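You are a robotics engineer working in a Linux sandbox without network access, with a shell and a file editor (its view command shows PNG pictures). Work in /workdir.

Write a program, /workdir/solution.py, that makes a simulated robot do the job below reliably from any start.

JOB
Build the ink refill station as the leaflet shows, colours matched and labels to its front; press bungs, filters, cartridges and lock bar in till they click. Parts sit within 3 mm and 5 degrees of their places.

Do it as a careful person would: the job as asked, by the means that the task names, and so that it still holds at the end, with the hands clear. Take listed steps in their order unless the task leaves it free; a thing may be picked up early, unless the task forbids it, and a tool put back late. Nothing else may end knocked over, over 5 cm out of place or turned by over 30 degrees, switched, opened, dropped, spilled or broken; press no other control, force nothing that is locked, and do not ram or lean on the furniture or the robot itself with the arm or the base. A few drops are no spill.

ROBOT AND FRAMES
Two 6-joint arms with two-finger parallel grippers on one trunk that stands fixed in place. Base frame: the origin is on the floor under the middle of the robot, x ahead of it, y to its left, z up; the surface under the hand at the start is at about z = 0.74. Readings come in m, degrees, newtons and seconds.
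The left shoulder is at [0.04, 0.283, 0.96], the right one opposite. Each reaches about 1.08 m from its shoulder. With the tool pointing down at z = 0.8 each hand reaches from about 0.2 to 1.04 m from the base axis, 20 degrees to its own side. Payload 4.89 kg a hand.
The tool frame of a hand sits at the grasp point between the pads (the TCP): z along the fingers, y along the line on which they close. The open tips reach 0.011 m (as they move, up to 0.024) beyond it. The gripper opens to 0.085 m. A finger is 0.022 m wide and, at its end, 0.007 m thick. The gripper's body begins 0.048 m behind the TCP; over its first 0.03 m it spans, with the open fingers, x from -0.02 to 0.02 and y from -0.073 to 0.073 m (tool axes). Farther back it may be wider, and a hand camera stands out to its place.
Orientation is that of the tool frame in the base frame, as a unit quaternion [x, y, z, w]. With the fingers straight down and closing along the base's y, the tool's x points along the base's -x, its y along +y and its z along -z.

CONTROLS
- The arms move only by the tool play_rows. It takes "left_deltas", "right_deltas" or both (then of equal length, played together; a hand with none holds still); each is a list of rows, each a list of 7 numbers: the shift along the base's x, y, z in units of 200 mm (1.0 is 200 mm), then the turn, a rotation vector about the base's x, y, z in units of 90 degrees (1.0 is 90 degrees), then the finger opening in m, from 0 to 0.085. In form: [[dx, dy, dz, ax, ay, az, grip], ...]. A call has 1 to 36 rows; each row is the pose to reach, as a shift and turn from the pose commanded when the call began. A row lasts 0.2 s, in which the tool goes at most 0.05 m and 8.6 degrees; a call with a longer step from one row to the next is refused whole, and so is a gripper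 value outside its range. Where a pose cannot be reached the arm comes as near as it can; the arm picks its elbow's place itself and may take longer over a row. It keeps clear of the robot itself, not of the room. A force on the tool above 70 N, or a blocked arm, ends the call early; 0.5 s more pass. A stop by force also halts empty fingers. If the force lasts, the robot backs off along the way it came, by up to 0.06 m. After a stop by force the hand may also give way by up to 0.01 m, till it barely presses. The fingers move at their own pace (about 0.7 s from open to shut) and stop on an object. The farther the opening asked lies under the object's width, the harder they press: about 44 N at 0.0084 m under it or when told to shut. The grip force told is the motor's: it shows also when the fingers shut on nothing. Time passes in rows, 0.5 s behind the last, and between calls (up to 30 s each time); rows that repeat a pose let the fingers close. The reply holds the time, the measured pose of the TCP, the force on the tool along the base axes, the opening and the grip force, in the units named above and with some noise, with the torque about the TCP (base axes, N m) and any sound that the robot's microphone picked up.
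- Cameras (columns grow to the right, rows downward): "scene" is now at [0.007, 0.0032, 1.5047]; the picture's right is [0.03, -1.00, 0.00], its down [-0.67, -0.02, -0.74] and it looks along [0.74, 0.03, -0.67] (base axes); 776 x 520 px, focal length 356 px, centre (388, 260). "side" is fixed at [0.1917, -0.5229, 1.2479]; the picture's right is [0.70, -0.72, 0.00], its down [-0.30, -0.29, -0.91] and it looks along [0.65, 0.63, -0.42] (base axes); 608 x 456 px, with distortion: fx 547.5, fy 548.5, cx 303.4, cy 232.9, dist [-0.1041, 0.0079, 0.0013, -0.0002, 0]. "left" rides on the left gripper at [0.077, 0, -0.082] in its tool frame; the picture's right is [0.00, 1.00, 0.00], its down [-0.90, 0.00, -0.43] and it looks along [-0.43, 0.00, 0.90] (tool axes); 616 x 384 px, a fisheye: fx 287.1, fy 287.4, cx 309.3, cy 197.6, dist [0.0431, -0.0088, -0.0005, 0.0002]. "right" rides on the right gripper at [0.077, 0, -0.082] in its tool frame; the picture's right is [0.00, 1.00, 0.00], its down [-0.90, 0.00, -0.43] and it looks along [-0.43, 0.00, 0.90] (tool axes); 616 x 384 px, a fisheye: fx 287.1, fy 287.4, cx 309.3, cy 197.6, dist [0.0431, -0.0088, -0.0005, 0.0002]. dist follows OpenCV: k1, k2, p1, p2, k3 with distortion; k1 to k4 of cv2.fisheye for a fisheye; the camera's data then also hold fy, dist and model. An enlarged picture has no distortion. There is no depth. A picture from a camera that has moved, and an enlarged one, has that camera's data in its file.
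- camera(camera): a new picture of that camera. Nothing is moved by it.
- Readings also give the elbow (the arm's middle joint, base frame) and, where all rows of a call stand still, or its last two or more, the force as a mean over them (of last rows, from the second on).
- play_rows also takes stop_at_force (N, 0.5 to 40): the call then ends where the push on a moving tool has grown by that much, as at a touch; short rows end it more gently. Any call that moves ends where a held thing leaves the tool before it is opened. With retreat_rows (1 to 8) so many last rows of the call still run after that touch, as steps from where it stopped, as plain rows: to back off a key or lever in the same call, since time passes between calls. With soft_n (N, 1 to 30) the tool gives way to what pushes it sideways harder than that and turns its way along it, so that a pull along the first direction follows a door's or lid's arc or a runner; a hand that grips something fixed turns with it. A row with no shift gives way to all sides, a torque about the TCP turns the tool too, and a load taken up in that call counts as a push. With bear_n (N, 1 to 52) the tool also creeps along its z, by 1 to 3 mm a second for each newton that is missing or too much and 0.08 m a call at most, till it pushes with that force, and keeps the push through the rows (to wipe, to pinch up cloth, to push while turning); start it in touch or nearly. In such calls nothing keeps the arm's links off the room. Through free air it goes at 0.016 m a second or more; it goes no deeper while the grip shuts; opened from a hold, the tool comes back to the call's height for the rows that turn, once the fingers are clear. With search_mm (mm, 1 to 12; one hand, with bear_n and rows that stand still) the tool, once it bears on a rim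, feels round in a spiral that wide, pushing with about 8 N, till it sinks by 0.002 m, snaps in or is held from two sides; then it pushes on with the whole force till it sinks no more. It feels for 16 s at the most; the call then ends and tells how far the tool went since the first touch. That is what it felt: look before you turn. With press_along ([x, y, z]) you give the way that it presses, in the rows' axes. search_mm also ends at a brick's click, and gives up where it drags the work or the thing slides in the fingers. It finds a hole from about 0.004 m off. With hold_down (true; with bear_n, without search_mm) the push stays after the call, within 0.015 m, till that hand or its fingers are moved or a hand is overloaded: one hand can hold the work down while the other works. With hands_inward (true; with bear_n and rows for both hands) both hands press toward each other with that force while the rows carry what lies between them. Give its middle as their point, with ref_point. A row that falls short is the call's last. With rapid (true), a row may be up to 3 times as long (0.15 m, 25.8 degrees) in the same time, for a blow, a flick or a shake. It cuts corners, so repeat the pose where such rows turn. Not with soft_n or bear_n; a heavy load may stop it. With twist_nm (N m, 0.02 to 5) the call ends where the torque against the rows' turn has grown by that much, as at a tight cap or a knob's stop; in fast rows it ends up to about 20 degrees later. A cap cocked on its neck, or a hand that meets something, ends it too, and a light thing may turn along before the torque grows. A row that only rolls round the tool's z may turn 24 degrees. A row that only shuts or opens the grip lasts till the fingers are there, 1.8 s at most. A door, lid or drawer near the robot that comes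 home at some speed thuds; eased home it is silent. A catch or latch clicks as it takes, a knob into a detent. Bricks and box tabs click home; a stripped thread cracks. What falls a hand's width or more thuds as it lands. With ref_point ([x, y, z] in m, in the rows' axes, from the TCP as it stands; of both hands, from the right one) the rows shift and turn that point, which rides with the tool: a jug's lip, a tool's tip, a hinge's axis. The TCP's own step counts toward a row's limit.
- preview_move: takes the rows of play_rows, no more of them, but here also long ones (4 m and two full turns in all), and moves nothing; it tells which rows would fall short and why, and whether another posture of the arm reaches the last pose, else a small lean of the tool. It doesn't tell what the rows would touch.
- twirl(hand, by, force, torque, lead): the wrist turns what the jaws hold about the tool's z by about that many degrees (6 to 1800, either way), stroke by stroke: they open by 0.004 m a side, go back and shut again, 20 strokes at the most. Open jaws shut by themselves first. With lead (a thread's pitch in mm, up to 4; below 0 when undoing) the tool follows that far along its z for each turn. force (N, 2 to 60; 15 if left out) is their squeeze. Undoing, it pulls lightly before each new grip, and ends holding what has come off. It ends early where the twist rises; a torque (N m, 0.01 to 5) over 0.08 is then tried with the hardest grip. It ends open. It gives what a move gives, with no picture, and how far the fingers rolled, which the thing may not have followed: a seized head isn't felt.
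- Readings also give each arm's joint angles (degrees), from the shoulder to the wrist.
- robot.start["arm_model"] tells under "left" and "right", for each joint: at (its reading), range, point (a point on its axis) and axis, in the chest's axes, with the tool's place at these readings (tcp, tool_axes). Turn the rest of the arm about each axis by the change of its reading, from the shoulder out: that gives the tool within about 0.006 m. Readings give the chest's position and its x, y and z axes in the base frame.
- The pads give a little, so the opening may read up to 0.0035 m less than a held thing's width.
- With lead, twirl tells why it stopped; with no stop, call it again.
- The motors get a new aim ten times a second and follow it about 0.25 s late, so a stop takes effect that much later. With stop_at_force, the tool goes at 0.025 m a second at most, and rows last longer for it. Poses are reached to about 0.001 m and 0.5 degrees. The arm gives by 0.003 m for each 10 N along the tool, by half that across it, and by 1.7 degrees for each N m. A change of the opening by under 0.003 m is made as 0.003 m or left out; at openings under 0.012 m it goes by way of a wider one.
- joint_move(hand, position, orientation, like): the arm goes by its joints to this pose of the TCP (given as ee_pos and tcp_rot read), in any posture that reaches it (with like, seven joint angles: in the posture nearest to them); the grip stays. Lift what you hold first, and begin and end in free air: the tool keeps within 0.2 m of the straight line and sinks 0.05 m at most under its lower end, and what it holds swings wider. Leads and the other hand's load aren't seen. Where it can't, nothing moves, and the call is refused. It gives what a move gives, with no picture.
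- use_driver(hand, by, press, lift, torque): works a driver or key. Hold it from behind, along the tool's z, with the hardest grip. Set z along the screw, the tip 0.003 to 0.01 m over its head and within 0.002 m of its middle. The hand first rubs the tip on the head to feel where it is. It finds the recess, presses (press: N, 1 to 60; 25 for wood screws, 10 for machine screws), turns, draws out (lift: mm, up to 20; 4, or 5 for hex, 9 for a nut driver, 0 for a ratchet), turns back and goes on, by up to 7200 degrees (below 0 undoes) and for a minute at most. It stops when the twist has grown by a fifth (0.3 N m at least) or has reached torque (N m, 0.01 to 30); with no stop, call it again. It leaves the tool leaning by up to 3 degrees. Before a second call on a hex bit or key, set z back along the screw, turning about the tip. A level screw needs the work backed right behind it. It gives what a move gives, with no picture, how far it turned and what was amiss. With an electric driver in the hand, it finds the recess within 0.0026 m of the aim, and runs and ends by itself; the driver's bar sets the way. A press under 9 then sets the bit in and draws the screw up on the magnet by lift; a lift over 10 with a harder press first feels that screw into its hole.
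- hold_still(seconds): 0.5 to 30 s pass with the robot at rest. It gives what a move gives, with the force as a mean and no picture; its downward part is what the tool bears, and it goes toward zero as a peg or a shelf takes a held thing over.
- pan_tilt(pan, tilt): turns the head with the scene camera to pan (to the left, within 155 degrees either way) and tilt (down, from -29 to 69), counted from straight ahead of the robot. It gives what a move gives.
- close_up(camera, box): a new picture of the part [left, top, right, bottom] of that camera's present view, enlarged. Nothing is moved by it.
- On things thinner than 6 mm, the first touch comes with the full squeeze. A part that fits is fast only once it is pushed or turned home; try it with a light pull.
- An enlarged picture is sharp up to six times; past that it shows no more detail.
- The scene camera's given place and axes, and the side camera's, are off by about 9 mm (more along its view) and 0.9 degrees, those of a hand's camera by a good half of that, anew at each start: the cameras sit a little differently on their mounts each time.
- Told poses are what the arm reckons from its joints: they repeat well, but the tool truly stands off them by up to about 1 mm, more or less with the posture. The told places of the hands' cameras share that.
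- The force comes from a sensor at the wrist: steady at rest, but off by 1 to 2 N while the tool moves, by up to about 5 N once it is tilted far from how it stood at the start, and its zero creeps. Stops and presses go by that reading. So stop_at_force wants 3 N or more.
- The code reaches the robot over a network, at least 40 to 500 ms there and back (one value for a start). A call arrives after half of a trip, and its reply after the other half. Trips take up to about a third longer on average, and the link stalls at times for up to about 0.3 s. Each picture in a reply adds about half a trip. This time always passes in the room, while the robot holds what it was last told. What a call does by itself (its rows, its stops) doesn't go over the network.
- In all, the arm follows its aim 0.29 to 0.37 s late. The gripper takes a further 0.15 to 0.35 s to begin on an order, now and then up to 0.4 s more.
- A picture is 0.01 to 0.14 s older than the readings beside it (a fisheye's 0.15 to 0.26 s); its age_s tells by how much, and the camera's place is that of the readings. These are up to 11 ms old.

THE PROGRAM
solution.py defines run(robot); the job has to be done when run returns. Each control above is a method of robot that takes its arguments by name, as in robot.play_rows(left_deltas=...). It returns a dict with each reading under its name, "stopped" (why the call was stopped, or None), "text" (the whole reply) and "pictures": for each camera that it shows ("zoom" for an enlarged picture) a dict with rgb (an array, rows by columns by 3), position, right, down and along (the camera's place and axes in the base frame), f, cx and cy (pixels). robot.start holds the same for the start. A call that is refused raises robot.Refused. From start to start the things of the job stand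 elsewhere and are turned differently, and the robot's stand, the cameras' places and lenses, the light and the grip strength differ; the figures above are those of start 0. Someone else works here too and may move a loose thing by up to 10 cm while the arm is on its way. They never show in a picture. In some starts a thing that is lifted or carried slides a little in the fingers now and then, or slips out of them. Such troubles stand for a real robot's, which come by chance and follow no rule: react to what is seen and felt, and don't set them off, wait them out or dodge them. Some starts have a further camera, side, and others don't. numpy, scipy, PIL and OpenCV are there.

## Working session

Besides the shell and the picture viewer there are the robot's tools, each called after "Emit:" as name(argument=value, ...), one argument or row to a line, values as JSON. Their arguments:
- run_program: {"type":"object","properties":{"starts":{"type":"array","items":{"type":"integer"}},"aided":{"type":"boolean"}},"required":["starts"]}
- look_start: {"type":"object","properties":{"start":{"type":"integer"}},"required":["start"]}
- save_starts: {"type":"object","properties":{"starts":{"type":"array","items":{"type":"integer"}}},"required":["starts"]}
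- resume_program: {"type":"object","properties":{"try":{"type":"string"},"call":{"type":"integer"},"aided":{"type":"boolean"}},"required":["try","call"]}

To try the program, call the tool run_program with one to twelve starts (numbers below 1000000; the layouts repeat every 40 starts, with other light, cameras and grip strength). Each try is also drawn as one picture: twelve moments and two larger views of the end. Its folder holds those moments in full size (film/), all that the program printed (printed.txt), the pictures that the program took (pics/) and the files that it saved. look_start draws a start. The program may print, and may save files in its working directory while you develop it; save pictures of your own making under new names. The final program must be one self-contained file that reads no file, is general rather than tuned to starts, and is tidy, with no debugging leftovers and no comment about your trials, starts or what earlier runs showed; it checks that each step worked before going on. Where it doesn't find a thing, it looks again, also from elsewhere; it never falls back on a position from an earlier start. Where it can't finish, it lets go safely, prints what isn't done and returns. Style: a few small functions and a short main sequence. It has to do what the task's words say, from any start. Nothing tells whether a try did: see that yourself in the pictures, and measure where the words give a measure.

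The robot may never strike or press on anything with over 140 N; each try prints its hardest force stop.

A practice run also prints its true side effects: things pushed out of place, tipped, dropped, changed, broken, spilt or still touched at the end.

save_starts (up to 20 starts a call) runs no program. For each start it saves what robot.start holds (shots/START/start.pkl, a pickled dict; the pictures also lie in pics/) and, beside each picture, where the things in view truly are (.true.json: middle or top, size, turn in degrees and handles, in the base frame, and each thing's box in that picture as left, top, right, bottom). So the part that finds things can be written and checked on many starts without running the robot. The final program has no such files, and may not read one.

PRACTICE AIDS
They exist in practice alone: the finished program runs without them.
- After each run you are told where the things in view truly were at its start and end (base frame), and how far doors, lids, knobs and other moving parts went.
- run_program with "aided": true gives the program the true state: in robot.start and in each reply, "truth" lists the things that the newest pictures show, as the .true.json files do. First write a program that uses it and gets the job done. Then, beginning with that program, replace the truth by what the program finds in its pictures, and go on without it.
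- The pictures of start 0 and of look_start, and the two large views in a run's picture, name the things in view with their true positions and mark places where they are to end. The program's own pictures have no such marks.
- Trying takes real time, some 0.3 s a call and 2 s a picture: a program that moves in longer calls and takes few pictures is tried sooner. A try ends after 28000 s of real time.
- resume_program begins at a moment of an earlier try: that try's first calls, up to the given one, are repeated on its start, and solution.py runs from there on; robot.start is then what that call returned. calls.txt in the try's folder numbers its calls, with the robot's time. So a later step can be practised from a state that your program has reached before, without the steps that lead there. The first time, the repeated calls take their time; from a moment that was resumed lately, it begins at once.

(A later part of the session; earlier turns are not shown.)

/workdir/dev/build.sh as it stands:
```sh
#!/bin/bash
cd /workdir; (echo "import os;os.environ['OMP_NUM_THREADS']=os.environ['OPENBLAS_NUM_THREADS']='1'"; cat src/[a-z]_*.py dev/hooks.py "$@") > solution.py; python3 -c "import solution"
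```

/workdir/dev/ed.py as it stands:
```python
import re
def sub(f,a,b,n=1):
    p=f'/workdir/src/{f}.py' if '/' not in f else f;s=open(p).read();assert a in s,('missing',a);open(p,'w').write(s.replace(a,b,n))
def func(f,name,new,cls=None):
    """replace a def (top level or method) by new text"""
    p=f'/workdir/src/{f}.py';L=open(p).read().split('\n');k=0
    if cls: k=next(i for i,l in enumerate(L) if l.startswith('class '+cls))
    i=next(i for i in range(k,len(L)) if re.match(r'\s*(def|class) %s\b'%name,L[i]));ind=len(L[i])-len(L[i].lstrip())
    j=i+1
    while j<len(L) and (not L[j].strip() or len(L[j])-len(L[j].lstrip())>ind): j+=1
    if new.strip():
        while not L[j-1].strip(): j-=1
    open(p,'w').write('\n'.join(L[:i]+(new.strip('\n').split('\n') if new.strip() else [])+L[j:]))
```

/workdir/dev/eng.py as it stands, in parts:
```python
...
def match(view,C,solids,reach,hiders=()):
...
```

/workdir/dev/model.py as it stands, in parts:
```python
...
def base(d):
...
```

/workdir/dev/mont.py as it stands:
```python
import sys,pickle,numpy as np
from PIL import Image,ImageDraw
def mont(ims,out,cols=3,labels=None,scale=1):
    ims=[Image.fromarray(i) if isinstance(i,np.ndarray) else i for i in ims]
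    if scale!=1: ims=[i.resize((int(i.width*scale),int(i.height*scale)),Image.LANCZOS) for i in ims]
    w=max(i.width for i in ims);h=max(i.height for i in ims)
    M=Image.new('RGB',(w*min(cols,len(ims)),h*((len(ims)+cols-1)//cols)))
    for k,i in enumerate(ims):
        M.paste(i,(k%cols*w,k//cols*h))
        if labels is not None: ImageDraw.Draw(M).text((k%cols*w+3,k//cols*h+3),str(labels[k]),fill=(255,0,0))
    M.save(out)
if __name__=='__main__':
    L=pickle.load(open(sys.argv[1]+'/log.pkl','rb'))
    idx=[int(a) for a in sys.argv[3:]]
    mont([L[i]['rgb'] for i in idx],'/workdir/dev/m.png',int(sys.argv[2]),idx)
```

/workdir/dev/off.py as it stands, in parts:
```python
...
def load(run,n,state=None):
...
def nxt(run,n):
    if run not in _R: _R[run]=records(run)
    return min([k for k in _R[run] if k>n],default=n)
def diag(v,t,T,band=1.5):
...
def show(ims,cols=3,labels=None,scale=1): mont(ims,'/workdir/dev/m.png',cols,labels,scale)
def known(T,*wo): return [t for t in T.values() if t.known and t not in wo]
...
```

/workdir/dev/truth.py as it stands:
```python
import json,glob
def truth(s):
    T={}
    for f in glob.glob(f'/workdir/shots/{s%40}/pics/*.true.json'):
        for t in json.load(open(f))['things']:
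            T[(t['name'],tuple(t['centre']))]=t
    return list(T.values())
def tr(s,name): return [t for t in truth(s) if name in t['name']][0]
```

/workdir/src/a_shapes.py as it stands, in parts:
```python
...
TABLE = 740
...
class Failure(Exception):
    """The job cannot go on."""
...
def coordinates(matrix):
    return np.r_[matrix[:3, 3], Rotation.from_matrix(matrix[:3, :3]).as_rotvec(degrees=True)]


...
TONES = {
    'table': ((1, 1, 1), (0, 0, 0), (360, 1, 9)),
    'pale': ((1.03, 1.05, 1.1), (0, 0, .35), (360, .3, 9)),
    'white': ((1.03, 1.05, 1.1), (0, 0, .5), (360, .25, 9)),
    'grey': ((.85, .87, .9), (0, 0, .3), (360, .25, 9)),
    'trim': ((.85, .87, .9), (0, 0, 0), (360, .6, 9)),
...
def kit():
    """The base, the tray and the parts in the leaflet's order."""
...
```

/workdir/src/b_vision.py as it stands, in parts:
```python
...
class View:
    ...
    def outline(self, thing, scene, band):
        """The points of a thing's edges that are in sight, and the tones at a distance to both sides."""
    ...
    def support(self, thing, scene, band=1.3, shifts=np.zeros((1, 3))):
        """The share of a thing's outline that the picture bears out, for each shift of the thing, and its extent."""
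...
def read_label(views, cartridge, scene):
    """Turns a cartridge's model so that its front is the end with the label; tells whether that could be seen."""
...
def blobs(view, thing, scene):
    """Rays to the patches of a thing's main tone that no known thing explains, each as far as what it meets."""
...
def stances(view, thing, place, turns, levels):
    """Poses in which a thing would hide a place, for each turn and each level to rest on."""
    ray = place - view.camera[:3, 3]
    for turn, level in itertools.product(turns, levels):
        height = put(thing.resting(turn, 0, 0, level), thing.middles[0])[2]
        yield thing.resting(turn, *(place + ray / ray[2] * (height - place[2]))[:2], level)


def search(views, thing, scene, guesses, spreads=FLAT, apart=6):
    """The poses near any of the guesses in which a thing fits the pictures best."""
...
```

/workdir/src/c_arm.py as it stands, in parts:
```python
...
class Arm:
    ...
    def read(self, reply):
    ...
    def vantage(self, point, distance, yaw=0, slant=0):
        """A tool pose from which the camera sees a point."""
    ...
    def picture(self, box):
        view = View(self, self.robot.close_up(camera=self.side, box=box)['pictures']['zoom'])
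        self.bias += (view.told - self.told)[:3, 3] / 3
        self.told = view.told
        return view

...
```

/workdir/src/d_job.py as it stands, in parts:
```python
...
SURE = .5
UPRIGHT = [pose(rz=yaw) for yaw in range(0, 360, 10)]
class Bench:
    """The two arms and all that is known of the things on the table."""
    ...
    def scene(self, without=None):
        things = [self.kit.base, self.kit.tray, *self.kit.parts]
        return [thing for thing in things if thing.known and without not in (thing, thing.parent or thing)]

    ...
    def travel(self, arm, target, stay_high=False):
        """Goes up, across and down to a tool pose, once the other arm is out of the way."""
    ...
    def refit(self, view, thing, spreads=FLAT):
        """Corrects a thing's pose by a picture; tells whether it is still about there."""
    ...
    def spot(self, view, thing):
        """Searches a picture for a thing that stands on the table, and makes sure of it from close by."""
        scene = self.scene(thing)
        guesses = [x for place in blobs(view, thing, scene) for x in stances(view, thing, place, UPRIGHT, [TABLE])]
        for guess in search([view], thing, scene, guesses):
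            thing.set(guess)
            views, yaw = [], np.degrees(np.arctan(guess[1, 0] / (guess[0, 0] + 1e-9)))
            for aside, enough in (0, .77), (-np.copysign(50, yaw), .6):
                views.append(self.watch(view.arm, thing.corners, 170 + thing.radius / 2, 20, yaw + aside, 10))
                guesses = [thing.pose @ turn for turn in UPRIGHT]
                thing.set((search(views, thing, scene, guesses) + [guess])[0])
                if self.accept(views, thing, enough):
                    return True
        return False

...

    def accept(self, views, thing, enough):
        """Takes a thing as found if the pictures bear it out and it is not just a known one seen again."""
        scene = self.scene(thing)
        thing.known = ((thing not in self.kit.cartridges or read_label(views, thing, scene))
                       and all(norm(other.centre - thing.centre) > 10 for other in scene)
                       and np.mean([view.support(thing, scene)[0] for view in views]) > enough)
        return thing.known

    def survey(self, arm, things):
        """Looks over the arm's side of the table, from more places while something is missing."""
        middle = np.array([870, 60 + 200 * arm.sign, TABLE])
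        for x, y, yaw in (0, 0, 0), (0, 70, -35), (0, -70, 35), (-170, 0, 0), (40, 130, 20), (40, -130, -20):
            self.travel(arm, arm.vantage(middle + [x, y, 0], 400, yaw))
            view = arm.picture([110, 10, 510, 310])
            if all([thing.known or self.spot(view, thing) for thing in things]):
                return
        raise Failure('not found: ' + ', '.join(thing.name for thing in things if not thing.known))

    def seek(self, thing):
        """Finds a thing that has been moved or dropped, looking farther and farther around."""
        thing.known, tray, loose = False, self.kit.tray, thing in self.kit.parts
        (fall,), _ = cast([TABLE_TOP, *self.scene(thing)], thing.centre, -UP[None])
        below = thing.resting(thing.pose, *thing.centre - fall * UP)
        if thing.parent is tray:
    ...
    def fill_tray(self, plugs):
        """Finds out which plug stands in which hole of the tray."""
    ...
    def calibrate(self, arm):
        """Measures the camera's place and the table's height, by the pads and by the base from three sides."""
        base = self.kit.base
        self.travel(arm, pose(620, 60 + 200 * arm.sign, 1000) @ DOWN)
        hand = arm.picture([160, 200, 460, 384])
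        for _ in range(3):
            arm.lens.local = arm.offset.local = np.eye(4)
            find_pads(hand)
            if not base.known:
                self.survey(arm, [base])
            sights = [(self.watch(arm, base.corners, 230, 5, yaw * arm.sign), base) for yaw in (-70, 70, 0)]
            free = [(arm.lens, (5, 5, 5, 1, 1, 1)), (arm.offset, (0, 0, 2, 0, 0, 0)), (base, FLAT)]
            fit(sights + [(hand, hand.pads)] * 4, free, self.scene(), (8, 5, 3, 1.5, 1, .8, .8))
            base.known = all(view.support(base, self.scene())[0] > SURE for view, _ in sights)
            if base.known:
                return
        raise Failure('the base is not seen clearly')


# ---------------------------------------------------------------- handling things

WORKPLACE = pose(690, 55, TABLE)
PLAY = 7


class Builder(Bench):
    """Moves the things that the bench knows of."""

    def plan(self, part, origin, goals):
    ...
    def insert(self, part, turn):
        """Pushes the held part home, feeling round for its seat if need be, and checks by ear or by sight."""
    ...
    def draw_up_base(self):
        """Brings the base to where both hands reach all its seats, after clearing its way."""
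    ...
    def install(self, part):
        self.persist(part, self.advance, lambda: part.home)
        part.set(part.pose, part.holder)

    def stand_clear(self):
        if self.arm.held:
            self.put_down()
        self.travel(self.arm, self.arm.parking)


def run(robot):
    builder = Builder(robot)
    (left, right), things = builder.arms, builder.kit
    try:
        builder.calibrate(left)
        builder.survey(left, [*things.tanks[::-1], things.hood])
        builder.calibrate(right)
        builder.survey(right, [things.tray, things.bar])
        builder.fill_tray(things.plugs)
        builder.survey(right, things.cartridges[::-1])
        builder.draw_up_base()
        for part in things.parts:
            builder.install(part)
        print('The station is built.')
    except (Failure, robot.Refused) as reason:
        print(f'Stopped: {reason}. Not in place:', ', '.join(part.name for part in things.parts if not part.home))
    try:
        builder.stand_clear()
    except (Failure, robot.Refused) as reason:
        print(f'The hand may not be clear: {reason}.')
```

View /workdir/dev/m.png

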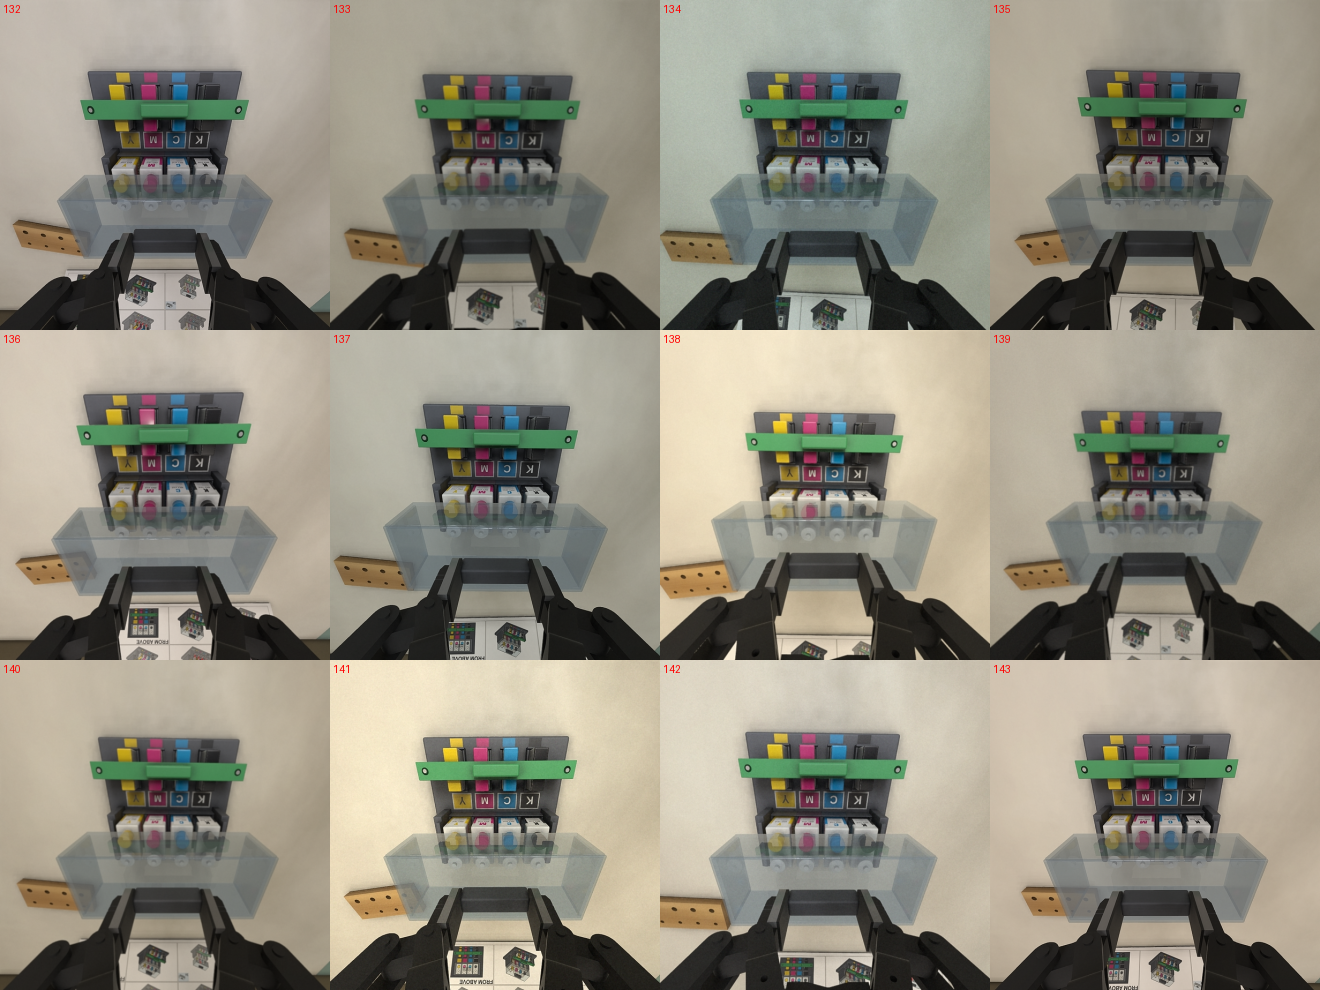

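```bash
cd /workdir; cp -r src src_v2; cat > /tmp/e2.py <<'EOF'
import sys; sys.path.insert(0,'/workdir/dev')
from ed import *
func('d_job','survey','''
    def survey(self, arm, things):
        """Looks over the arm's side of the table, from more places while something is missing."""
        middle = np.array([870, 60 + 200 * arm.sign, TABLE])
        for x, y, yaw in (0, 0, 0), (0, 70, -35), (0, -70, 35), (-170, 0, 0), (40, 130, 20), (40, -130, -20):
            self.travel(arm, arm.vantage(middle + [x, y, 0], 400, yaw))
            view = arm.picture([110, 10, 510, 310])
            if all([thing.known or self.spot(view, thing) for thing in things]):
                return True
        return False

    def require(self, things):
        if not any(self.survey(arm, things) for arm in reversed(self.arms)):
            raise Failure('not found: ' + ', '.join(thing.name for thing in things if not thing.known))
''')
sub('d_job','''        raise Failure('the base is not seen clearly')
''','''        raise Failure('the base is not seen clearly')

    def take_stock(self):
        """Finds the whole kit, the large things first, so that they are not taken for small ones."""
        (left, right), large = self.arms, [*self.kit.tanks[::-1], self.kit.hood]
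        self.calibrate(left)
        self.survey(left, large)
        self.calibrate(right)
        self.require([self.kit.tray, self.kit.bar, *large])
        self.fill_tray(self.kit.plugs)
        self.require(self.kit.cartridges[::-1])
''')
func('d_job','run','''
def run(robot):
    builder = Builder(robot)
    parts = builder.kit.parts
    try:
        builder.take_stock()
        builder.draw_up_base()
        for part in parts:
            builder.install(part)
        print('The station is built.')
    except (Failure, robot.Refused) as reason:
        print(f'Stopped: {reason}. Not in place:', ', '.join(part.name for part in parts if not part.home))
    try:
        builder.stand_clear()
    except (Failure, robot.Refused) as reason:
        print(f'The hand may not be clear: {reason}.')
''')
EOF
python3 /tmp/e2.py; tail -20 src/d_job.py; grep -c "doubt" runs/014_*/log.txt | tr '\n' ' '; grep -h "refit" runs/014_*/log.txt | awk '{for(i=1;i<=NF;i++) if($i ~ /^0\.[0-9]+\//){split($i,a,"/"); if(a[1]<0.6) print}}' | cut -c1-110
```

```text
        if self.arm.held:
            self.put_down()
        self.travel(self.arm, self.arm.parking)


def run(robot):
    builder = Builder(robot)
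    parts = builder.kit.parts
    try:
        builder.take_stock()
        builder.draw_up_base()
        for part in parts:
            builder.install(part)
        print('The station is built.')
    except (Failure, robot.Refused) as reason:
        print(f'Stopped: {reason}. Not in place:', ', '.join(part.name for part in parts if not part.home))
    try:
        builder.stand_clear()
    except (Failure, robot.Refused) as reason:
        print(f'The hand may not be clear: {reason}.')
runs/014_start132/log.txt:0 runs/014_start133/log.txt:0 runs/014_start134/log.txt:4 runs/014_start135/log.txt:0 runs/014_start136/log.txt:0 runs/014_start137/log.txt:0 runs/014_start138/log.txt:1 runs/014_start139/log.txt:0 runs/014_start140/log.txt:0 runs/014_start141/log.txt:0 runs/014_start142/log.txt:4 runs/014_start143/log.txt:0   refit #107 base True 0.53/244 d [-0.3 -0.9 0.0 0.0 0.0 -0.1] now [697.4 54.6 740.0 0.0 0.0 0.4]
  refit #119 base True 0.58/439 d [-0.1 0.4 0.0 0.0 0.0 -0.0] now [697.3 55.1 740.0 0.0 0.0 0.4]
  refit #127 base True 0.52/262 d [-0.2 0.5 0.0 0.0 0.0 0.0] now [697.9 56.8 740.0 0.0 0.0 -0.5]
  refit #107 base True 0.59/245 d [-0.1 -0.5 0.0 0.0 0.0 -0.0] now [696.5 55.4 740.0 0.0 0.0 0.5]
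  refit #96 base True 0.59/248 d [0.0 -0.4 0.0 0.0 0.0 0.1] now [698.4 55.2 740.0 0.0 0.0 -0.4]
  refit #111 base True 0.59/312 d [0.2 0.2 0.0 0.0 0.0 -0.0] now [698.7 56.1 740.0 0.0 0.0 -0.7]
  refit #116 magenta tank True 0.52/191 d [-0.3 -0.0 0.0 0.0 0.0 -0.3] now [39.9 -17.1 14.0 0.0 0.0 -0.3]
  refit #125 base True 0.58/266 d [0.1 -0.1 0.0 0.0 0.0 0.0] now [699.0 56.2 740.0 0.0 0.0 -0.7]
  refit #110 base True 0.56/330 d [-0.2 1.9 0.0 0.0 0.0 0.1] now [697.5 56.1 740.0 0.0 0.0 -0.5]
  refit #114 base True 0.54/241 d [-0.1 -0.5 0.0 0.0 0.0 0.0] now [697.7 56.0 740.0 0.0 0.0 0.4]
  refit #310 lock bar False 0.05/81 d [0.0 0.0 0.0 0.0 0.0 -0.0] now [1010.9 -191.4 740.0 0.0 0.0 -1.4]
  refit #356 hood False 0.09/170 d [0.0 0.0 0.0 0.0 0.0 -0.0] now [977.1 277.4 740.0 0.0 0.0 -13.6]
  refit #97 base True 0.55/237 d [-0.4 -0.3 0.0 0.0 0.0 -0.1] now [698.3 55.9 740.0 0.0 0.0 0.1]
  refit #124 base True 0.53/298 d [-2.0 0.4 0.0 0.0 0.0 -0.1] now [698.9 56.4 740.0 0.0 0.0 -0.0]
  refit #126 base True 0.59/258 d [0.1 0.5 0.0 0.0 0.0 0.0] now [699.0 56.9 740.0 0.0 0.0 -0.0]
  refit #189 magenta tank True 0.55/184 d [0.2 0.1 0.0 0.0 0.0 0.6] now [40.4 -17.0 14.0 0.0 0.0 0.6]
  refit #198 base True 0.58/272 d [-0.2 0.2 0.0 0.0 0.0 0.0] now [693.6 55.3 740.0 0.0 0.0 0.2]
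```

```bash
cd /workdir; cat > /tmp/e3.py <<'EOF'
import sys; sys.path.insert(0,'/workdir/dev')
from ed import *
sub('d_job','''            if not base.known:
                self.survey(arm, [base])
''','''            if not (base.known or self.survey(arm, [base])):
                continue
''')
EOF
python3 /tmp/e3.py; grep -l "refit #116 magenta tank True 0.52" runs/014_*/log.txt;grep -l "refit #127 base True 0.52" runs/014_*/log.txt; grep -l "refit #124 base True 0.53" runs/014_*/log.txt; grep -l "refit #189 magenta tank True 0.55" runs/014_*/log.txt; grep -B2 doubt runs/014_start1{34,42,38}/log.txt | grep -v " #[0-9]* t" | cut -c1-160
```

```text
runs/014_start136/log.txt
runs/014_start133/log.txt
runs/014_start141/log.txt
runs/014_start143/log.txt
runs/014_start134/log.txt-  search #23 black tank
runs/014_start134/log.txt:  doubt black tank (1094 -68 780 tilt 0 head 86) [0.12]
runs/014_start134/log.txt-  search #23 black tank
runs/014_start134/log.txt:  doubt black tank (1094 -68 780 tilt 0 head 86) [0.12 0.2 ]
runs/014_start134/log.txt-  search #27 black tank
runs/014_start134/log.txt:  doubt black tank (1095 -41 780 tilt 0 head -89) [0.13]
runs/014_start134/log.txt-  search #27 black tank
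runs/014_start134/log.txt:  doubt black tank (1095 -41 780 tilt 0 head -89) [0.13 0.2 ]
--
runs/014_start142/log.txt-  search #52 black cartridge (1045 -27 761 tilt 0 head -177) (1070 -26 761 tilt 0 head 3)
runs/014_start142/log.txt:  doubt black cartridge (1045 -27 761 tilt 0 head -177) [0.72]
runs/014_start142/log.txt-  search #52 black cartridge (1045 -27 761 tilt 0 head -177) (1068 -26 761 tilt 0 head 3)
runs/014_start142/log.txt:  doubt black cartridge (1045 -27 761 tilt 0 head -177) [0.72 0.11]
runs/014_start142/log.txt-  search #56 black cartridge (1046 -27 761 tilt 0 head -178) (1067 -26 761 tilt 0 head 2)
runs/014_start142/log.txt:  doubt black cartridge (1046 -27 761 tilt 0 head -178) [0.72]
runs/014_start142/log.txt-  search #56 black cartridge (1046 -27 761 tilt 0 head -178) (1032 -13 761 tilt 0 head 90)
runs/014_start142/log.txt:  doubt black cartridge (1046 -27 761 tilt 0 head -178) [0.72 0.11]
--
runs/014_start138/log.txt-  search #17 yellow tank (793 304 780 tilt 0 head 16) (770 298 780 tilt 0 head -164)
runs/014_start138/log.txt:  doubt yellow tank (793 304 780 tilt 0 head 16) [0.75]
```

```bash
cd /workdir; cat > /tmp/v.py <<'EOF'
exec(open('/workdir/dev/off.py').read())
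ims=[]
for r,n,name in [('014_start136',116,'magenta tank'),('014_start143',189,'magenta tank'),('014_start133',127,'base'),('014_start141',124,'base'),('014_start142',52,'black cartridge'),('014_start134',23,'black tank')]:
    v,T=load(r,n);_,T2=load(r,n,nxt(r,n));t=T[name];t.local=T2[name].local
    im=diag(v,t,T,1.3);s=440/max(im.shape[:2]);im=cv2.resize(im,None,fx=s,fy=s,interpolation=cv2.INTER_AREA);o=np.zeros((440,440,3),np.uint8);o[:im.shape[0],:im.shape[1]]=im;ims.append(o)
show(ims,3)
EOF
python3 /tmp/v.py
```

```text
(no output)
```

View /workdir/dev/m.png

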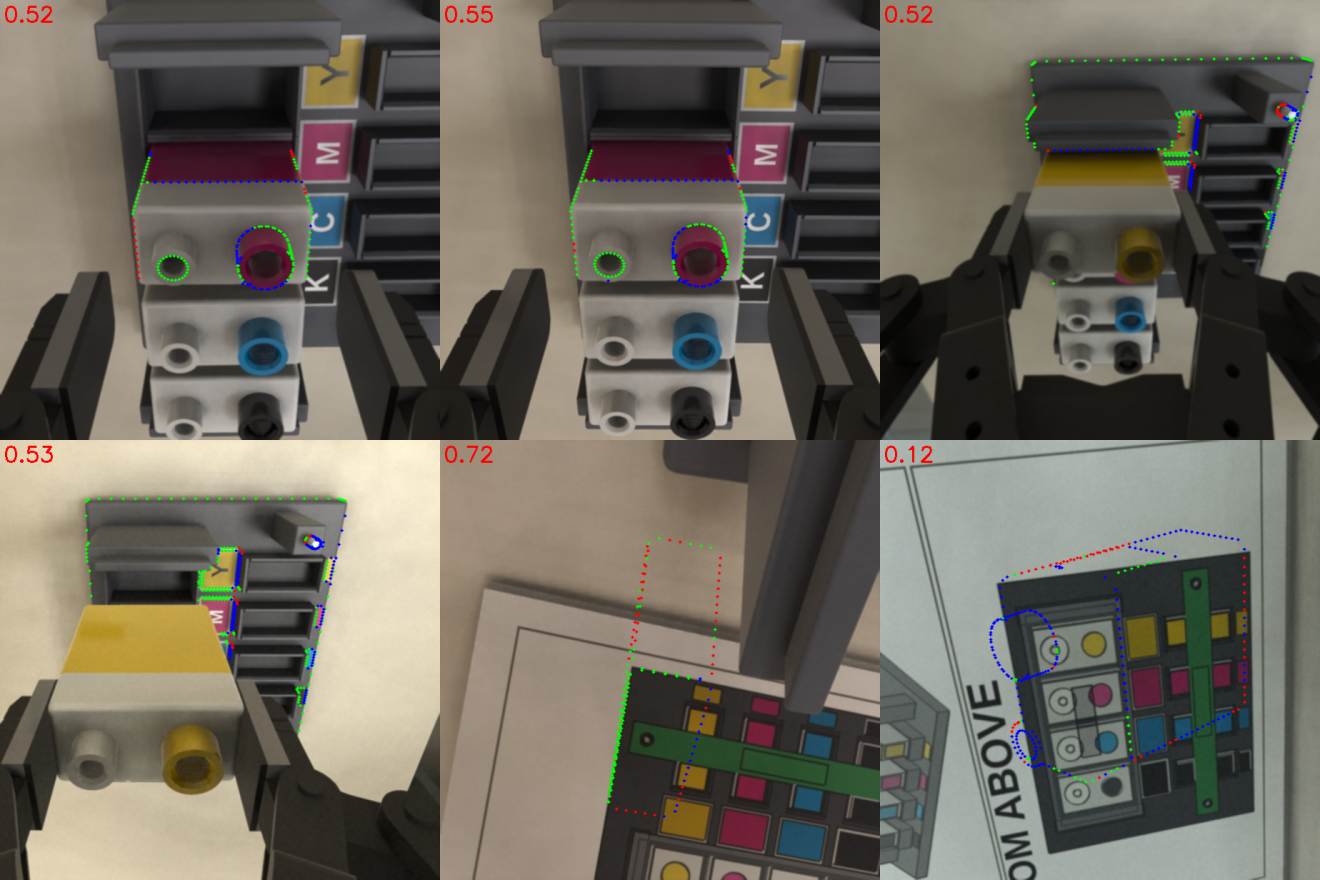

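```bash
cd /workdir; grep -c "SEEK \['base'\]" runs/01[2-4]_*/log.txt | grep -v ":0"; cat > /tmp/s.py <<'EOF'
import re,glob,collections,numpy as np
F=collections.defaultdict(list);R=collections.defaultdict(list);D=[]
for f in glob.glob('/workdir/runs/01[2-9]_*/log.txt'):
    for l in open(f):
        m=re.match(r'  (found|doubt) (.*?) \((\d+) .*\[(.*)\]',l)
        if m:
            v=[float(x) for x in m[4].split()]
            if len(v)<3:
                if m[1]=='found': F[m[2]].append(v)
                elif len(v)==2: D.append((f.split('/')[-2],m[2],m[3],v))
        m=re.match(r'  refit #\d+ (.*) (True|False) ([\d.]+)/',l)
        if m: R[(m[1].split()[-1] if 'filter' not in m[1] else 'filter',m[2])].append(float(m[3]))
for k,v in F.items(): print(k,len(v),np.percentile([x[0] for x in v],[0,10,50]).round(2),[x for x in v if len(x)>1][:8])
print(*D,sep='\n')
for k,v in sorted(R.items()): print(k,len(v),np.percentile(v,[0,1,5,50,100]).round(2))
EOF
python3 /tmp/s.py
cat > /tmp/v.py <<'EOF'
exec(open('/workdir/dev/off.py').read())
import collections
N=list(TONES)
for r,n,name in [('014_start136',116,'magenta tank'),('014_start133',127,'base'),('014_start141',124,'base')]:
    v,T=load(r,n);_,T2=load(r,n,nxt(r,n));t=T[name];t.local=T2[name].local
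    line=v.outline(t,known(T,t),1.3);step=line.normals*np.maximum(1.3*line.scale,2)[:,None];hsv=cv2.cvtColor(v.image,cv2.COLOR_RGB2HSV)
    C=collections.defaultdict(list)
    for sg,tone in(-1,line.inner),(1,line.outer):
        c,rr=np.clip(line.pixels+sg*step+.5,0,v.size-1).astype(int).T
        for a,b,k,w in zip(rr,c,tone,line.weight):
            if w>.1 and not v.passes[a,b,k]: C[N[k]].append(hsv[a,b])
    print(r,n,line.weight.sum(),{k:(len(x),np.median(x,0).round(2).tolist()) for k,x in C.items()})
EOF
python3 /tmp/v.py
```

```text
runs/013_start119/log.txt:1
base 25 [0.77 0.83 0.86] []
yellow tank 24 [0.73 0.79 0.92] [[0.73, 0.92], [0.75, 0.56]]
magenta tank 24 [0.84 0.86 0.89] []
cyan tank 24 [0.85 0.87 0.91] []
black tank 24 [0.83 0.89 0.92] []
hood 24 [0.9  0.91 0.95] []
tray 24 [0.8  0.82 0.88] []
lock bar 24 [0.9  0.96 1.  ] []
yellow cartridge 24 [0.82 0.86 0.9 ] []
magenta cartridge 24 [0.73 0.8  0.86] [[0.73, 0.86], [0.73, 0.78]]
cyan cartridge 24 [0.81 0.82 0.86] []
black cartridge 24 [0.85 0.87 0.91] []
('014_start142', 'black cartridge', '1045', [0.72, 0.11])
('014_start142', 'black cartridge', '1046', [0.72, 0.11])
('014_start134', 'black tank', '1094', [0.12, 0.2])
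('014_start134', 'black tank', '1095', [0.13, 0.2])
('013_start131', 'black tank', '1110', [0.12, 0.15])
('013_start131', 'black tank', '1105', [0.21, 0.17])
('013_start128', 'black tank', '1083', [0.18, 0.18])
('013_start128', 'black tank', '1084', [0.18, 0.18])
('013_start130', 'black cartridge', '1046', [0.6, 0.15])
('013_start130', 'black cartridge', '1079', [0.3, 0.14])
('013_start115', 'black cartridge', '1074', [0.23, 0.08])
('013_start124', 'black tank', '1083', [0.21, 0.2])
('013_start124', 'black tank', '1083', [0.17, 0.15])
('bar', 'False') 1 [0.05 0.05 0.05 0.05 0.05]
('bar', 'True') 54 [0.72 0.82 0.91 0.99 1.  ]
('base', 'False') 3 [0.07 0.08 0.11 0.49 0.5 ]
('base', 'True') 1048 [0.52 0.55 0.59 0.79 0.98]
('bung', 'True') 183 [0.61 0.78 0.92 1.   1.  ]
('cartridge', 'False') 5 [0.02 0.02 0.02 0.03 0.43]
('cartridge', 'True') 242 [0.5  0.6  0.72 0.9  1.  ]
('filter', 'True') 163 [0.72 0.79 0.93 0.98 1.  ]
('hood', 'False') 1 [0.09 0.09 0.09 0.09 0.09]
('hood', 'True') 85 [0.71 0.79 0.86 0.94 0.99]
('tank', 'False') 13 [0.08 0.09 0.13 0.44 0.49]
('tank', 'True') 668 [0.5  0.55 0.67 0.86 0.98]
('tray', 'True') 48 [0.77 0.81 0.86 0.92 0.98]
014_start136 116 196.2 {'white': (76, [219.24000549316406, 0.029999999329447746, 0.44999998807907104]), 'dark': (2, [330.7699890136719, 0.46000000834465027, 0.07999999821186066]), 'cyan': (1, [214.58999633789062, 0.25, 1.0199999809265137])}
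014_start133 127 282.25 {'dark': (47, [221.13999938964844, 0.1599999964237213, 0.7799999713897705]), 'magenta': (16, [246.57000732421875, 0.05999999865889549, 0.25999999046325684]), 'yellow': (37, [52.599998474121094, 0.09000000357627869, 0.17000000178813934])}
014_start141 124 323.75 {'dark': (78, [223.08999633789062, 0.17000000178813934, 0.800000011920929]), 'yellow': (22, [224.33999633789062, 0.03999999910593033, 0.4000000059604645]), 'cyan': (9, [218.4199981689453, 0.10000000149011612, 0.2800000011920929]), 'magenta': (21, [236.08999633789062, 0.07999999821186066, 0.3799999952316284])}
```

```bash
cd /workdir; grep "refit.* False 0\.[2-5]" runs/01[2-4]_*/log.txt | cut -c1-130 | sed 's/d \[.*\] now//'; cat > dev/t12.py <<'EOF'
exec(open('/workdir/dev/off.py').read())
import re
from multiprocessing import Pool
def one(r):
    out=[]
    for l in open(f'runs/{r}/log.txt'):
        m=re.match(r'  refit #(\d+) (.*) (True|False) ([\d.]+)/',l)
        if m and float(m[4])<.6:
            v,T=load(r,int(m[1]));t=T[m[2]];b=SimpleNamespace(scene=lambda:known(T))
            global SURE;SURE=0;p=t.local;Bench.refit(b,v,t)
            out.append((m[2].split()[-1],float(m[4]),round(v.support(t,known(T))[0][0],2),r,m[1],round(norm(coordinates(inv(p)@t.local)),1)))
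    return out
if __name__=='__main__':
    A=sorted(sum(Pool(2).map(one,[d.split('/')[-1] for d in sorted(glob.glob('runs/01[2-9]_*'))]),[]))
    for k in sorted({a[0] for a in A}):
        B=sorted([a for a in A if a[0]==k],key=lambda a:a[2]);print(k,len(B),*[f'{a[1]}>{a[2]}({a[3][1:3]}/{a[3][9:]}#{a[4]} d{a[5]})' for a in B[:16]])
EOF
python3 - <<'EOF'
import sys; sys.path.insert(0,'/workdir/dev')
from ed import *
sub('a_shapes',"'white': ((1.03, 1.05, 1.1), (0, 0, .5)","'white': ((1.03, 1.05, 1.1), (0, 0, .35)")
EOF
python3 dev/t12.py
```

```text
runs/012_start100/log.txt:  refit #42 yellow tank False 0.44/186  [754.0 282.2 740.0 -0.0 -0.0 -97
runs/012_start103/log.txt:  refit #126 magenta tank False 0.49/186  [40.2 -17.0 14.0 0.0 0.0 -0.0]
runs/012_start105/log.txt:  refit #21 yellow cartridge False 0.43/106  [786.7 -118.4 740.0 0.0 0.
runs/012_start108/log.txt:  refit #48 black tank False 0.43/211  [821.1 334.2 740.0 0.0 0.0 35.8]
runs/012_start108/log.txt:  refit #50 black tank False 0.40/202  [818.0 317.3 740.0 0.0 0.0 -56.
runs/012_start109/log.txt:  refit #44 magenta tank False 0.20/196  [729.5 276.0 740.0 0.0 0.0 38.9
runs/012_start109/log.txt:  refit #48 cyan tank False 0.44/185  [741.7 205.1 740.0 0.0 0.0 98.4]
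runs/012_start109/log.txt:  refit #50 cyan tank False 0.47/184  [739.6 204.6 740.0 0.0 0.0 108.4]
runs/012_start109/log.txt:  refit #94 black tank False 0.34/223  [745.7 319.1 740.0 -0.0 -0.0 -11
runs/012_start109/log.txt:  refit #141 base False 0.49/258  [696.5 57.1 740.0 0.0 0.0 -0.1]
runs/012_start113/log.txt:  refit #212 magenta tank False 0.44/135  [40.5 -16.6 14.0 0.0 0.0 0.4]
runs/012_start114/log.txt:  refit #46 magenta tank False 0.45/184  [755.8 288.1 740.0 -0.0 -0.0 -
runs/012_start22/log.txt:  refit #48 black tank False 0.48/196  [763.1 283.2 740.0 0.0 0.0 19.0]
runs/012_start22/log.txt:  refit #121 base False 0.50/285  [699.1 55.2 740.0 0.0 0.0 0.8]
bar 1 0.05>0.08(14/138#310 d1.5)
base 68 0.07>0.08(13/119#102 d2.5) 0.52>0.51(14/133#127 d0.6) 0.53>0.53(14/132#107 d0.9) 0.53>0.53(14/141#124 d2.1) 0.49>0.54(12/109#141 d0.6) 0.5>0.54(12/22#121 d0.1) 0.52>0.54(12/4#95 d0.3) 0.54>0.54(14/138#114 d0.5) 0.54>0.55(12/112#142 d0.2) 0.55>0.55(12/100#129 d0.6) 0.55>0.55(13/115#128 d0.7) 0.55>0.55(13/119#183 d2.6) 0.55>0.55(13/129#165 d0.3) 0.55>0.55(14/141#97 d0.5) 0.56>0.56(14/137#110 d1.9) 0.55>0.57(12/100#127 d1.2)
cartridge 8 0.02>0.02(12/113#25 d6.0) 0.03>0.03(12/105#23 d1.2) 0.03>0.03(12/114#21 d1.0) 0.05>0.04(12/113#23 d0.9) 0.43>0.49(12/105#21 d4.1) 0.5>0.5(12/112#254 d2.6) 0.58>0.58(12/114#25 d1.5) 0.59>0.59(12/103#23 d0.5)
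hood 1 0.09>0.22(14/139#356 d12.4)
tank 24 0.34>0.35(12/109#94 d16.0) 0.4>0.4(12/108#50 d1.0) 0.43>0.41(12/108#48 d2.0) 0.08>0.44(12/109#46 d16.1) 0.2>0.45(12/109#44 d10.5) 0.45>0.45(12/114#46 d1.3) 0.44>0.46(12/100#42 d2.0) 0.44>0.46(12/109#48 d2.6) 0.44>0.47(12/113#212 d0.6) 0.47>0.48(12/109#50 d1.2) 0.48>0.49(12/22#48 d1.4) 0.5>0.5(12/107#149 d5.9) 0.51>0.51(12/107#42 d2.1) 0.53>0.53(12/109#52 d2.2) 0.53>0.53(13/131#522 d0.5) 0.56>0.57(12/108#236 d0.2)
```

```bash
cd /workdir; cat > /tmp/v.py <<'EOF'
exec(open('/workdir/dev/off.py').read())
import re
ims=[]
for r,n in [('012_start107',149),('012_start112',254),('012_start109',94)]:
    L=open(f'runs/{r}/log.txt').read().split('\n');i=next(i for i,l in enumerate(L) if l.startswith(f'  refit #{n} '));print(*[l[:150] for l in L[i-2:i+5]],sep='\n');print()
    name=re.match(r'  refit #\d+ (.*) (True|False)',L[i])[1]
    v,T=load(r,n);t=T[name];SURE=0;Bench.refit(SimpleNamespace(scene=lambda:known(T)),v,t)
    im=diag(v,t,T,1.3);s=400/max(im.shape[:2]);im=cv2.resize(im,None,fx=s,fy=s,interpolation=cv2.INTER_AREA);o=np.zeros((400,400,3),np.uint8);o[:im.shape[0],:im.shape[1]]=im;ims.append(o)
show(ims,3)
EOF
python3 /tmp/v.py
```

```text
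   #147 t355 l n14 [762.2 152.6 878.3] F [-0.6, -0.1, -0.3] w58.5  
   #148 t359 l n14 [782.1 255.9 857. ] F [-0.3, 0.2, -0.4] w58.5  
  refit #149 yellow tank True 0.50/210 d [-0.8 -1.3 0.0 0.0 0.0 -5.7] now [782.3 257.6 740.0 -0.0 -0.0 -173.9]
   #150 t361 l n13 [783.9 257.3 838.2] F [0.1, 0.1, 2.8] w58.5 {'stop_at_force': 10} {'stopped': 'stopped in row 9 (left hand): the force on the tool 
   #151 t362 l n2 [783.5 257.2 838.3] F [1.2, 0.3, 3.1] w58.8  
   #152 t364 l n5 [783.  257.  877.5] F [-0.3, 0.1, 0.2] w58.5  
SETBACK the fingers did not get hold of it

  plan black cartridge ('right', 16.0, '[1036.2 -107.8 788.8 -0.6 -35.0 -1.8]', '[760.5 -280.0 788.8 -0.0 -35.0 -0.0]', '(780 -280 761 tilt 0 head 180
   #253 t533 r n16 [1035.7 -108.   821.4] F [0.1, 1.2, -0.4] w24.0  
  refit #254 black cartridge True 0.50/75 d [0.6 -0.7 0.0 0.0 0.0 -2.5] now [1055.1 -107.7 740.0 0.0 0.0 175.7]
   #255 t535 r n9 [1035.5 -106.   791.2] F [0.4, 1.6, -0.2] w24.0 {'stop_at_force': 10} 
   #256 t537 r n2 [1035.5 -106.   791.2] F [0.5, 1.5, -0.1] w0.0  
   #257 t538 r n2 [1035.5 -106.   791.2] F [0.4, 1.6, 0.1] w22.8  
   #258 t540 r n5 [1035.4 -105.9  831.4] F [0.1, 1.3, -0.8] w22.8  

  plan black tank ('left', 52.0, '[731.2 325.4 806.9 -3.1 -14.8 -23.4]', '[736.5 91.7 820.9 11.7 -11.8 89.2]', '(737 108 794 tilt 0 head -0)')
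   #93 t220 l n13 [731.8 324.  856. ] F [0.6, 0.4, -0.6] w59.3  
  refit #94 black tank False 0.34/223 d [0.0 -0.0 0.0 0.0 0.0 -0.0] now [745.7 319.1 740.0 -0.0 -0.0 -113.5]
SETBACK it is no longer where it was
SEEK ['black tank'] real 441 cpu 36
   #95 t222 l n7 [699.9 318.8 999.9] F [-0.3, 0.6, -0.4] w85.3  
  search #96 black tank (762 331 780 tilt 0 head 6) (748 331 787 tilt 23 head -156)
```

View /workdir/dev/m.png

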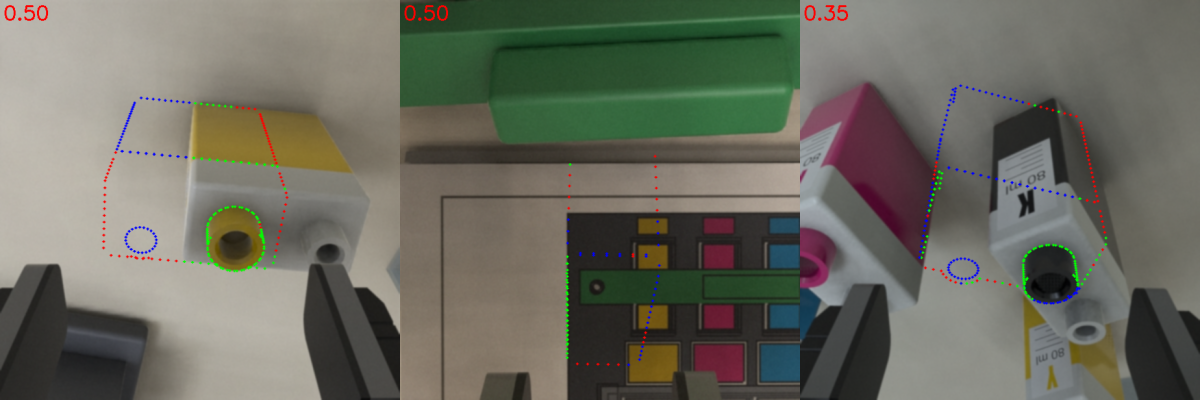

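```bash
cd /workdir; python3 - <<'EOF'
import sys; sys.path.insert(0,'/workdir/dev')
from ed import *
sub('d_job',"(0, .77), (-np","(0, .85), (-np")
func('d_job','accept','''
    def accept(self, views, thing, enough):
        """Takes a thing as found if the pictures bear it out and it is not just a known one seen again."""
        others = self.scene(thing)
        thing.known = ((thing not in self.kit.cartridges or read_label(views, thing, others))
                       and all(norm(other.centre - thing.centre) > 10 for other in others)
                       and np.mean([view.support(thing, self.scene())[0] for view in views]) > enough)
        return thing.known
''')
EOF
cat > /tmp/v.py <<'EOF'
exec(open('/workdir/dev/off.py').read())
import re
for r in ['014_start133','014_start138','014_start141']:
    L=open(f'runs/{r}/log.txt').read()
    for part in 'black bung','lock bar','hood':
        n=int(re.search(r"refit #(\d+) base",L[L.index(f"INSTALL ['{part}']"):])[1])
        v,T=load(r,n);t=T['base'];p=t.pose;sc=[x for x in known(T,t) if x.parent is not t]
        sc2=[x for x in sc if getattr(x.parent,'parent',None) is not t]
        g=[x for place in blobs(v,t,sc) for x in stances(v,t,place,UPRIGHT,[TABLE])]
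        print(r,part,[round(v.support(t,s)[0][0],2) for s in (known(T),sc,sc2)],[coordinates(inv(p)@x)[[0,1,5]].round(1) for x in search([v],t,sc,g)])
EOF
python3 /tmp/v.py; grep -h -B3 -A12 "SEEK \['base'\]" runs/013_start119/log.txt | cut -c1-140; grep -h -B3 "no longer" runs/01[2-4]_*/log.txt | grep refit | cut -c1-60
```

```text
014_start133 black bung [np.float64(0.37), np.float64(0.35), np.float64(0.35)] [array([ 0.7, -2.2,  1.1])]
014_start133 lock bar [np.float64(0.75), np.float64(0.6), np.float64(0.6)] [array([ 0.7, -0.5,  0. ])]
014_start133 hood [np.float64(0.61), np.float64(0.48), np.float64(0.48)] [array([-0.7,  0.7, -1. ])]
014_start138 black bung [np.float64(0.62), np.float64(0.59), np.float64(0.59)] [array([-2. ,  0.2,  1.6])]
014_start138 lock bar [np.float64(0.78), np.float64(0.61), np.float64(0.61)] [array([ 0.1, -0.4,  0.1])]
014_start138 hood [np.float64(0.74), np.float64(0.54), np.float64(0.54)] [array([-0.2, -0.3, -0.5])]
014_start141 black bung [np.float64(0.57), np.float64(0.55), np.float64(0.55)] [array([ 0.1, -1.9,  0.3])]
014_start141 lock bar [np.float64(0.68), np.float64(0.52), np.float64(0.52)] [array([-0.3, -0.9,  0.1])]
014_start141 hood [np.float64(0.68), np.float64(0.5), np.float64(0.5)] [array([-0.9,  0.8, -0.3])]
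   #101 t287 l n15 [946.3  74.2 857.8] F [-0.5, -0.4, -0.9] w21.9  
  refit #102 base False 0.07/654 d [0.0 -0.0 0.0 0.0 0.0 0.0] now [920.5 69.6 740.0 0.0 0.0 10.3]
SETBACK it is no longer where it was
SEEK ['base'] real 899 cpu 144
   #103 t291 l n8 [851.1  69.  995.9] F [0.4, -0.4, -0.9] w85.2  
  search #104 base (959 120 779 tilt 0 head 11)
   #105 t297 l n7 [931.  115.1 919.1] F [-0.2, -0.8, -0.5] w85.2  
  search #106 base (960 119 779 tilt 0 head 11)
  found base (960 119 779 tilt 0 head 11) [0.86]
   #107 t303 l n8 [984.  124.  857.6] F [-0.2, -1.1, -1.1] w21.9  
  refit #108 base True 0.82/639 d [-0.4 -0.2 0.0 0.0 0.0 0.0] now [959.2 119.2 740.0 0.0 0.0 10.7]
   #109 t305 l n3 [983.3 123.8 812.9] F [-0.9, -0.5, -1.8] w21.9  
   #110 t307 l n7 [983.3 123.7 787. ] F [-0.2, -0.6, -0.7] w21.9 {'stop_at_force': 10} 
   #111 t309 l n2 [983.3 123.8 787. ] F [-0.3, 0.0, -0.8] w5.1  
   #112 t312 l n13 [841.5  88.1 787.1] F [10.3, 2.0, -1.3] w5.1  
   #113 t316 l n12 [713.   53.6 788.1] F [5.3, 1.4, -1.4] w5.1  
  refit #94 black tank False 0.34/223 d [0.0 -0.0 0.0 0.0 0.
  refit #102 base False 0.07/654 d [0.0 -0.0 0.0 0.0 0.0 0.0
  refit #310 lock bar False 0.05/81 d [0.0 0.0 0.0 0.0 0.0 -
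  refit #356 hood False 0.09/170 d [0.0 0.0 0.0 0.0 0.0 -0.0
```

```bash
cd /workdir; dev/build.sh
```

```text
(no output)
```

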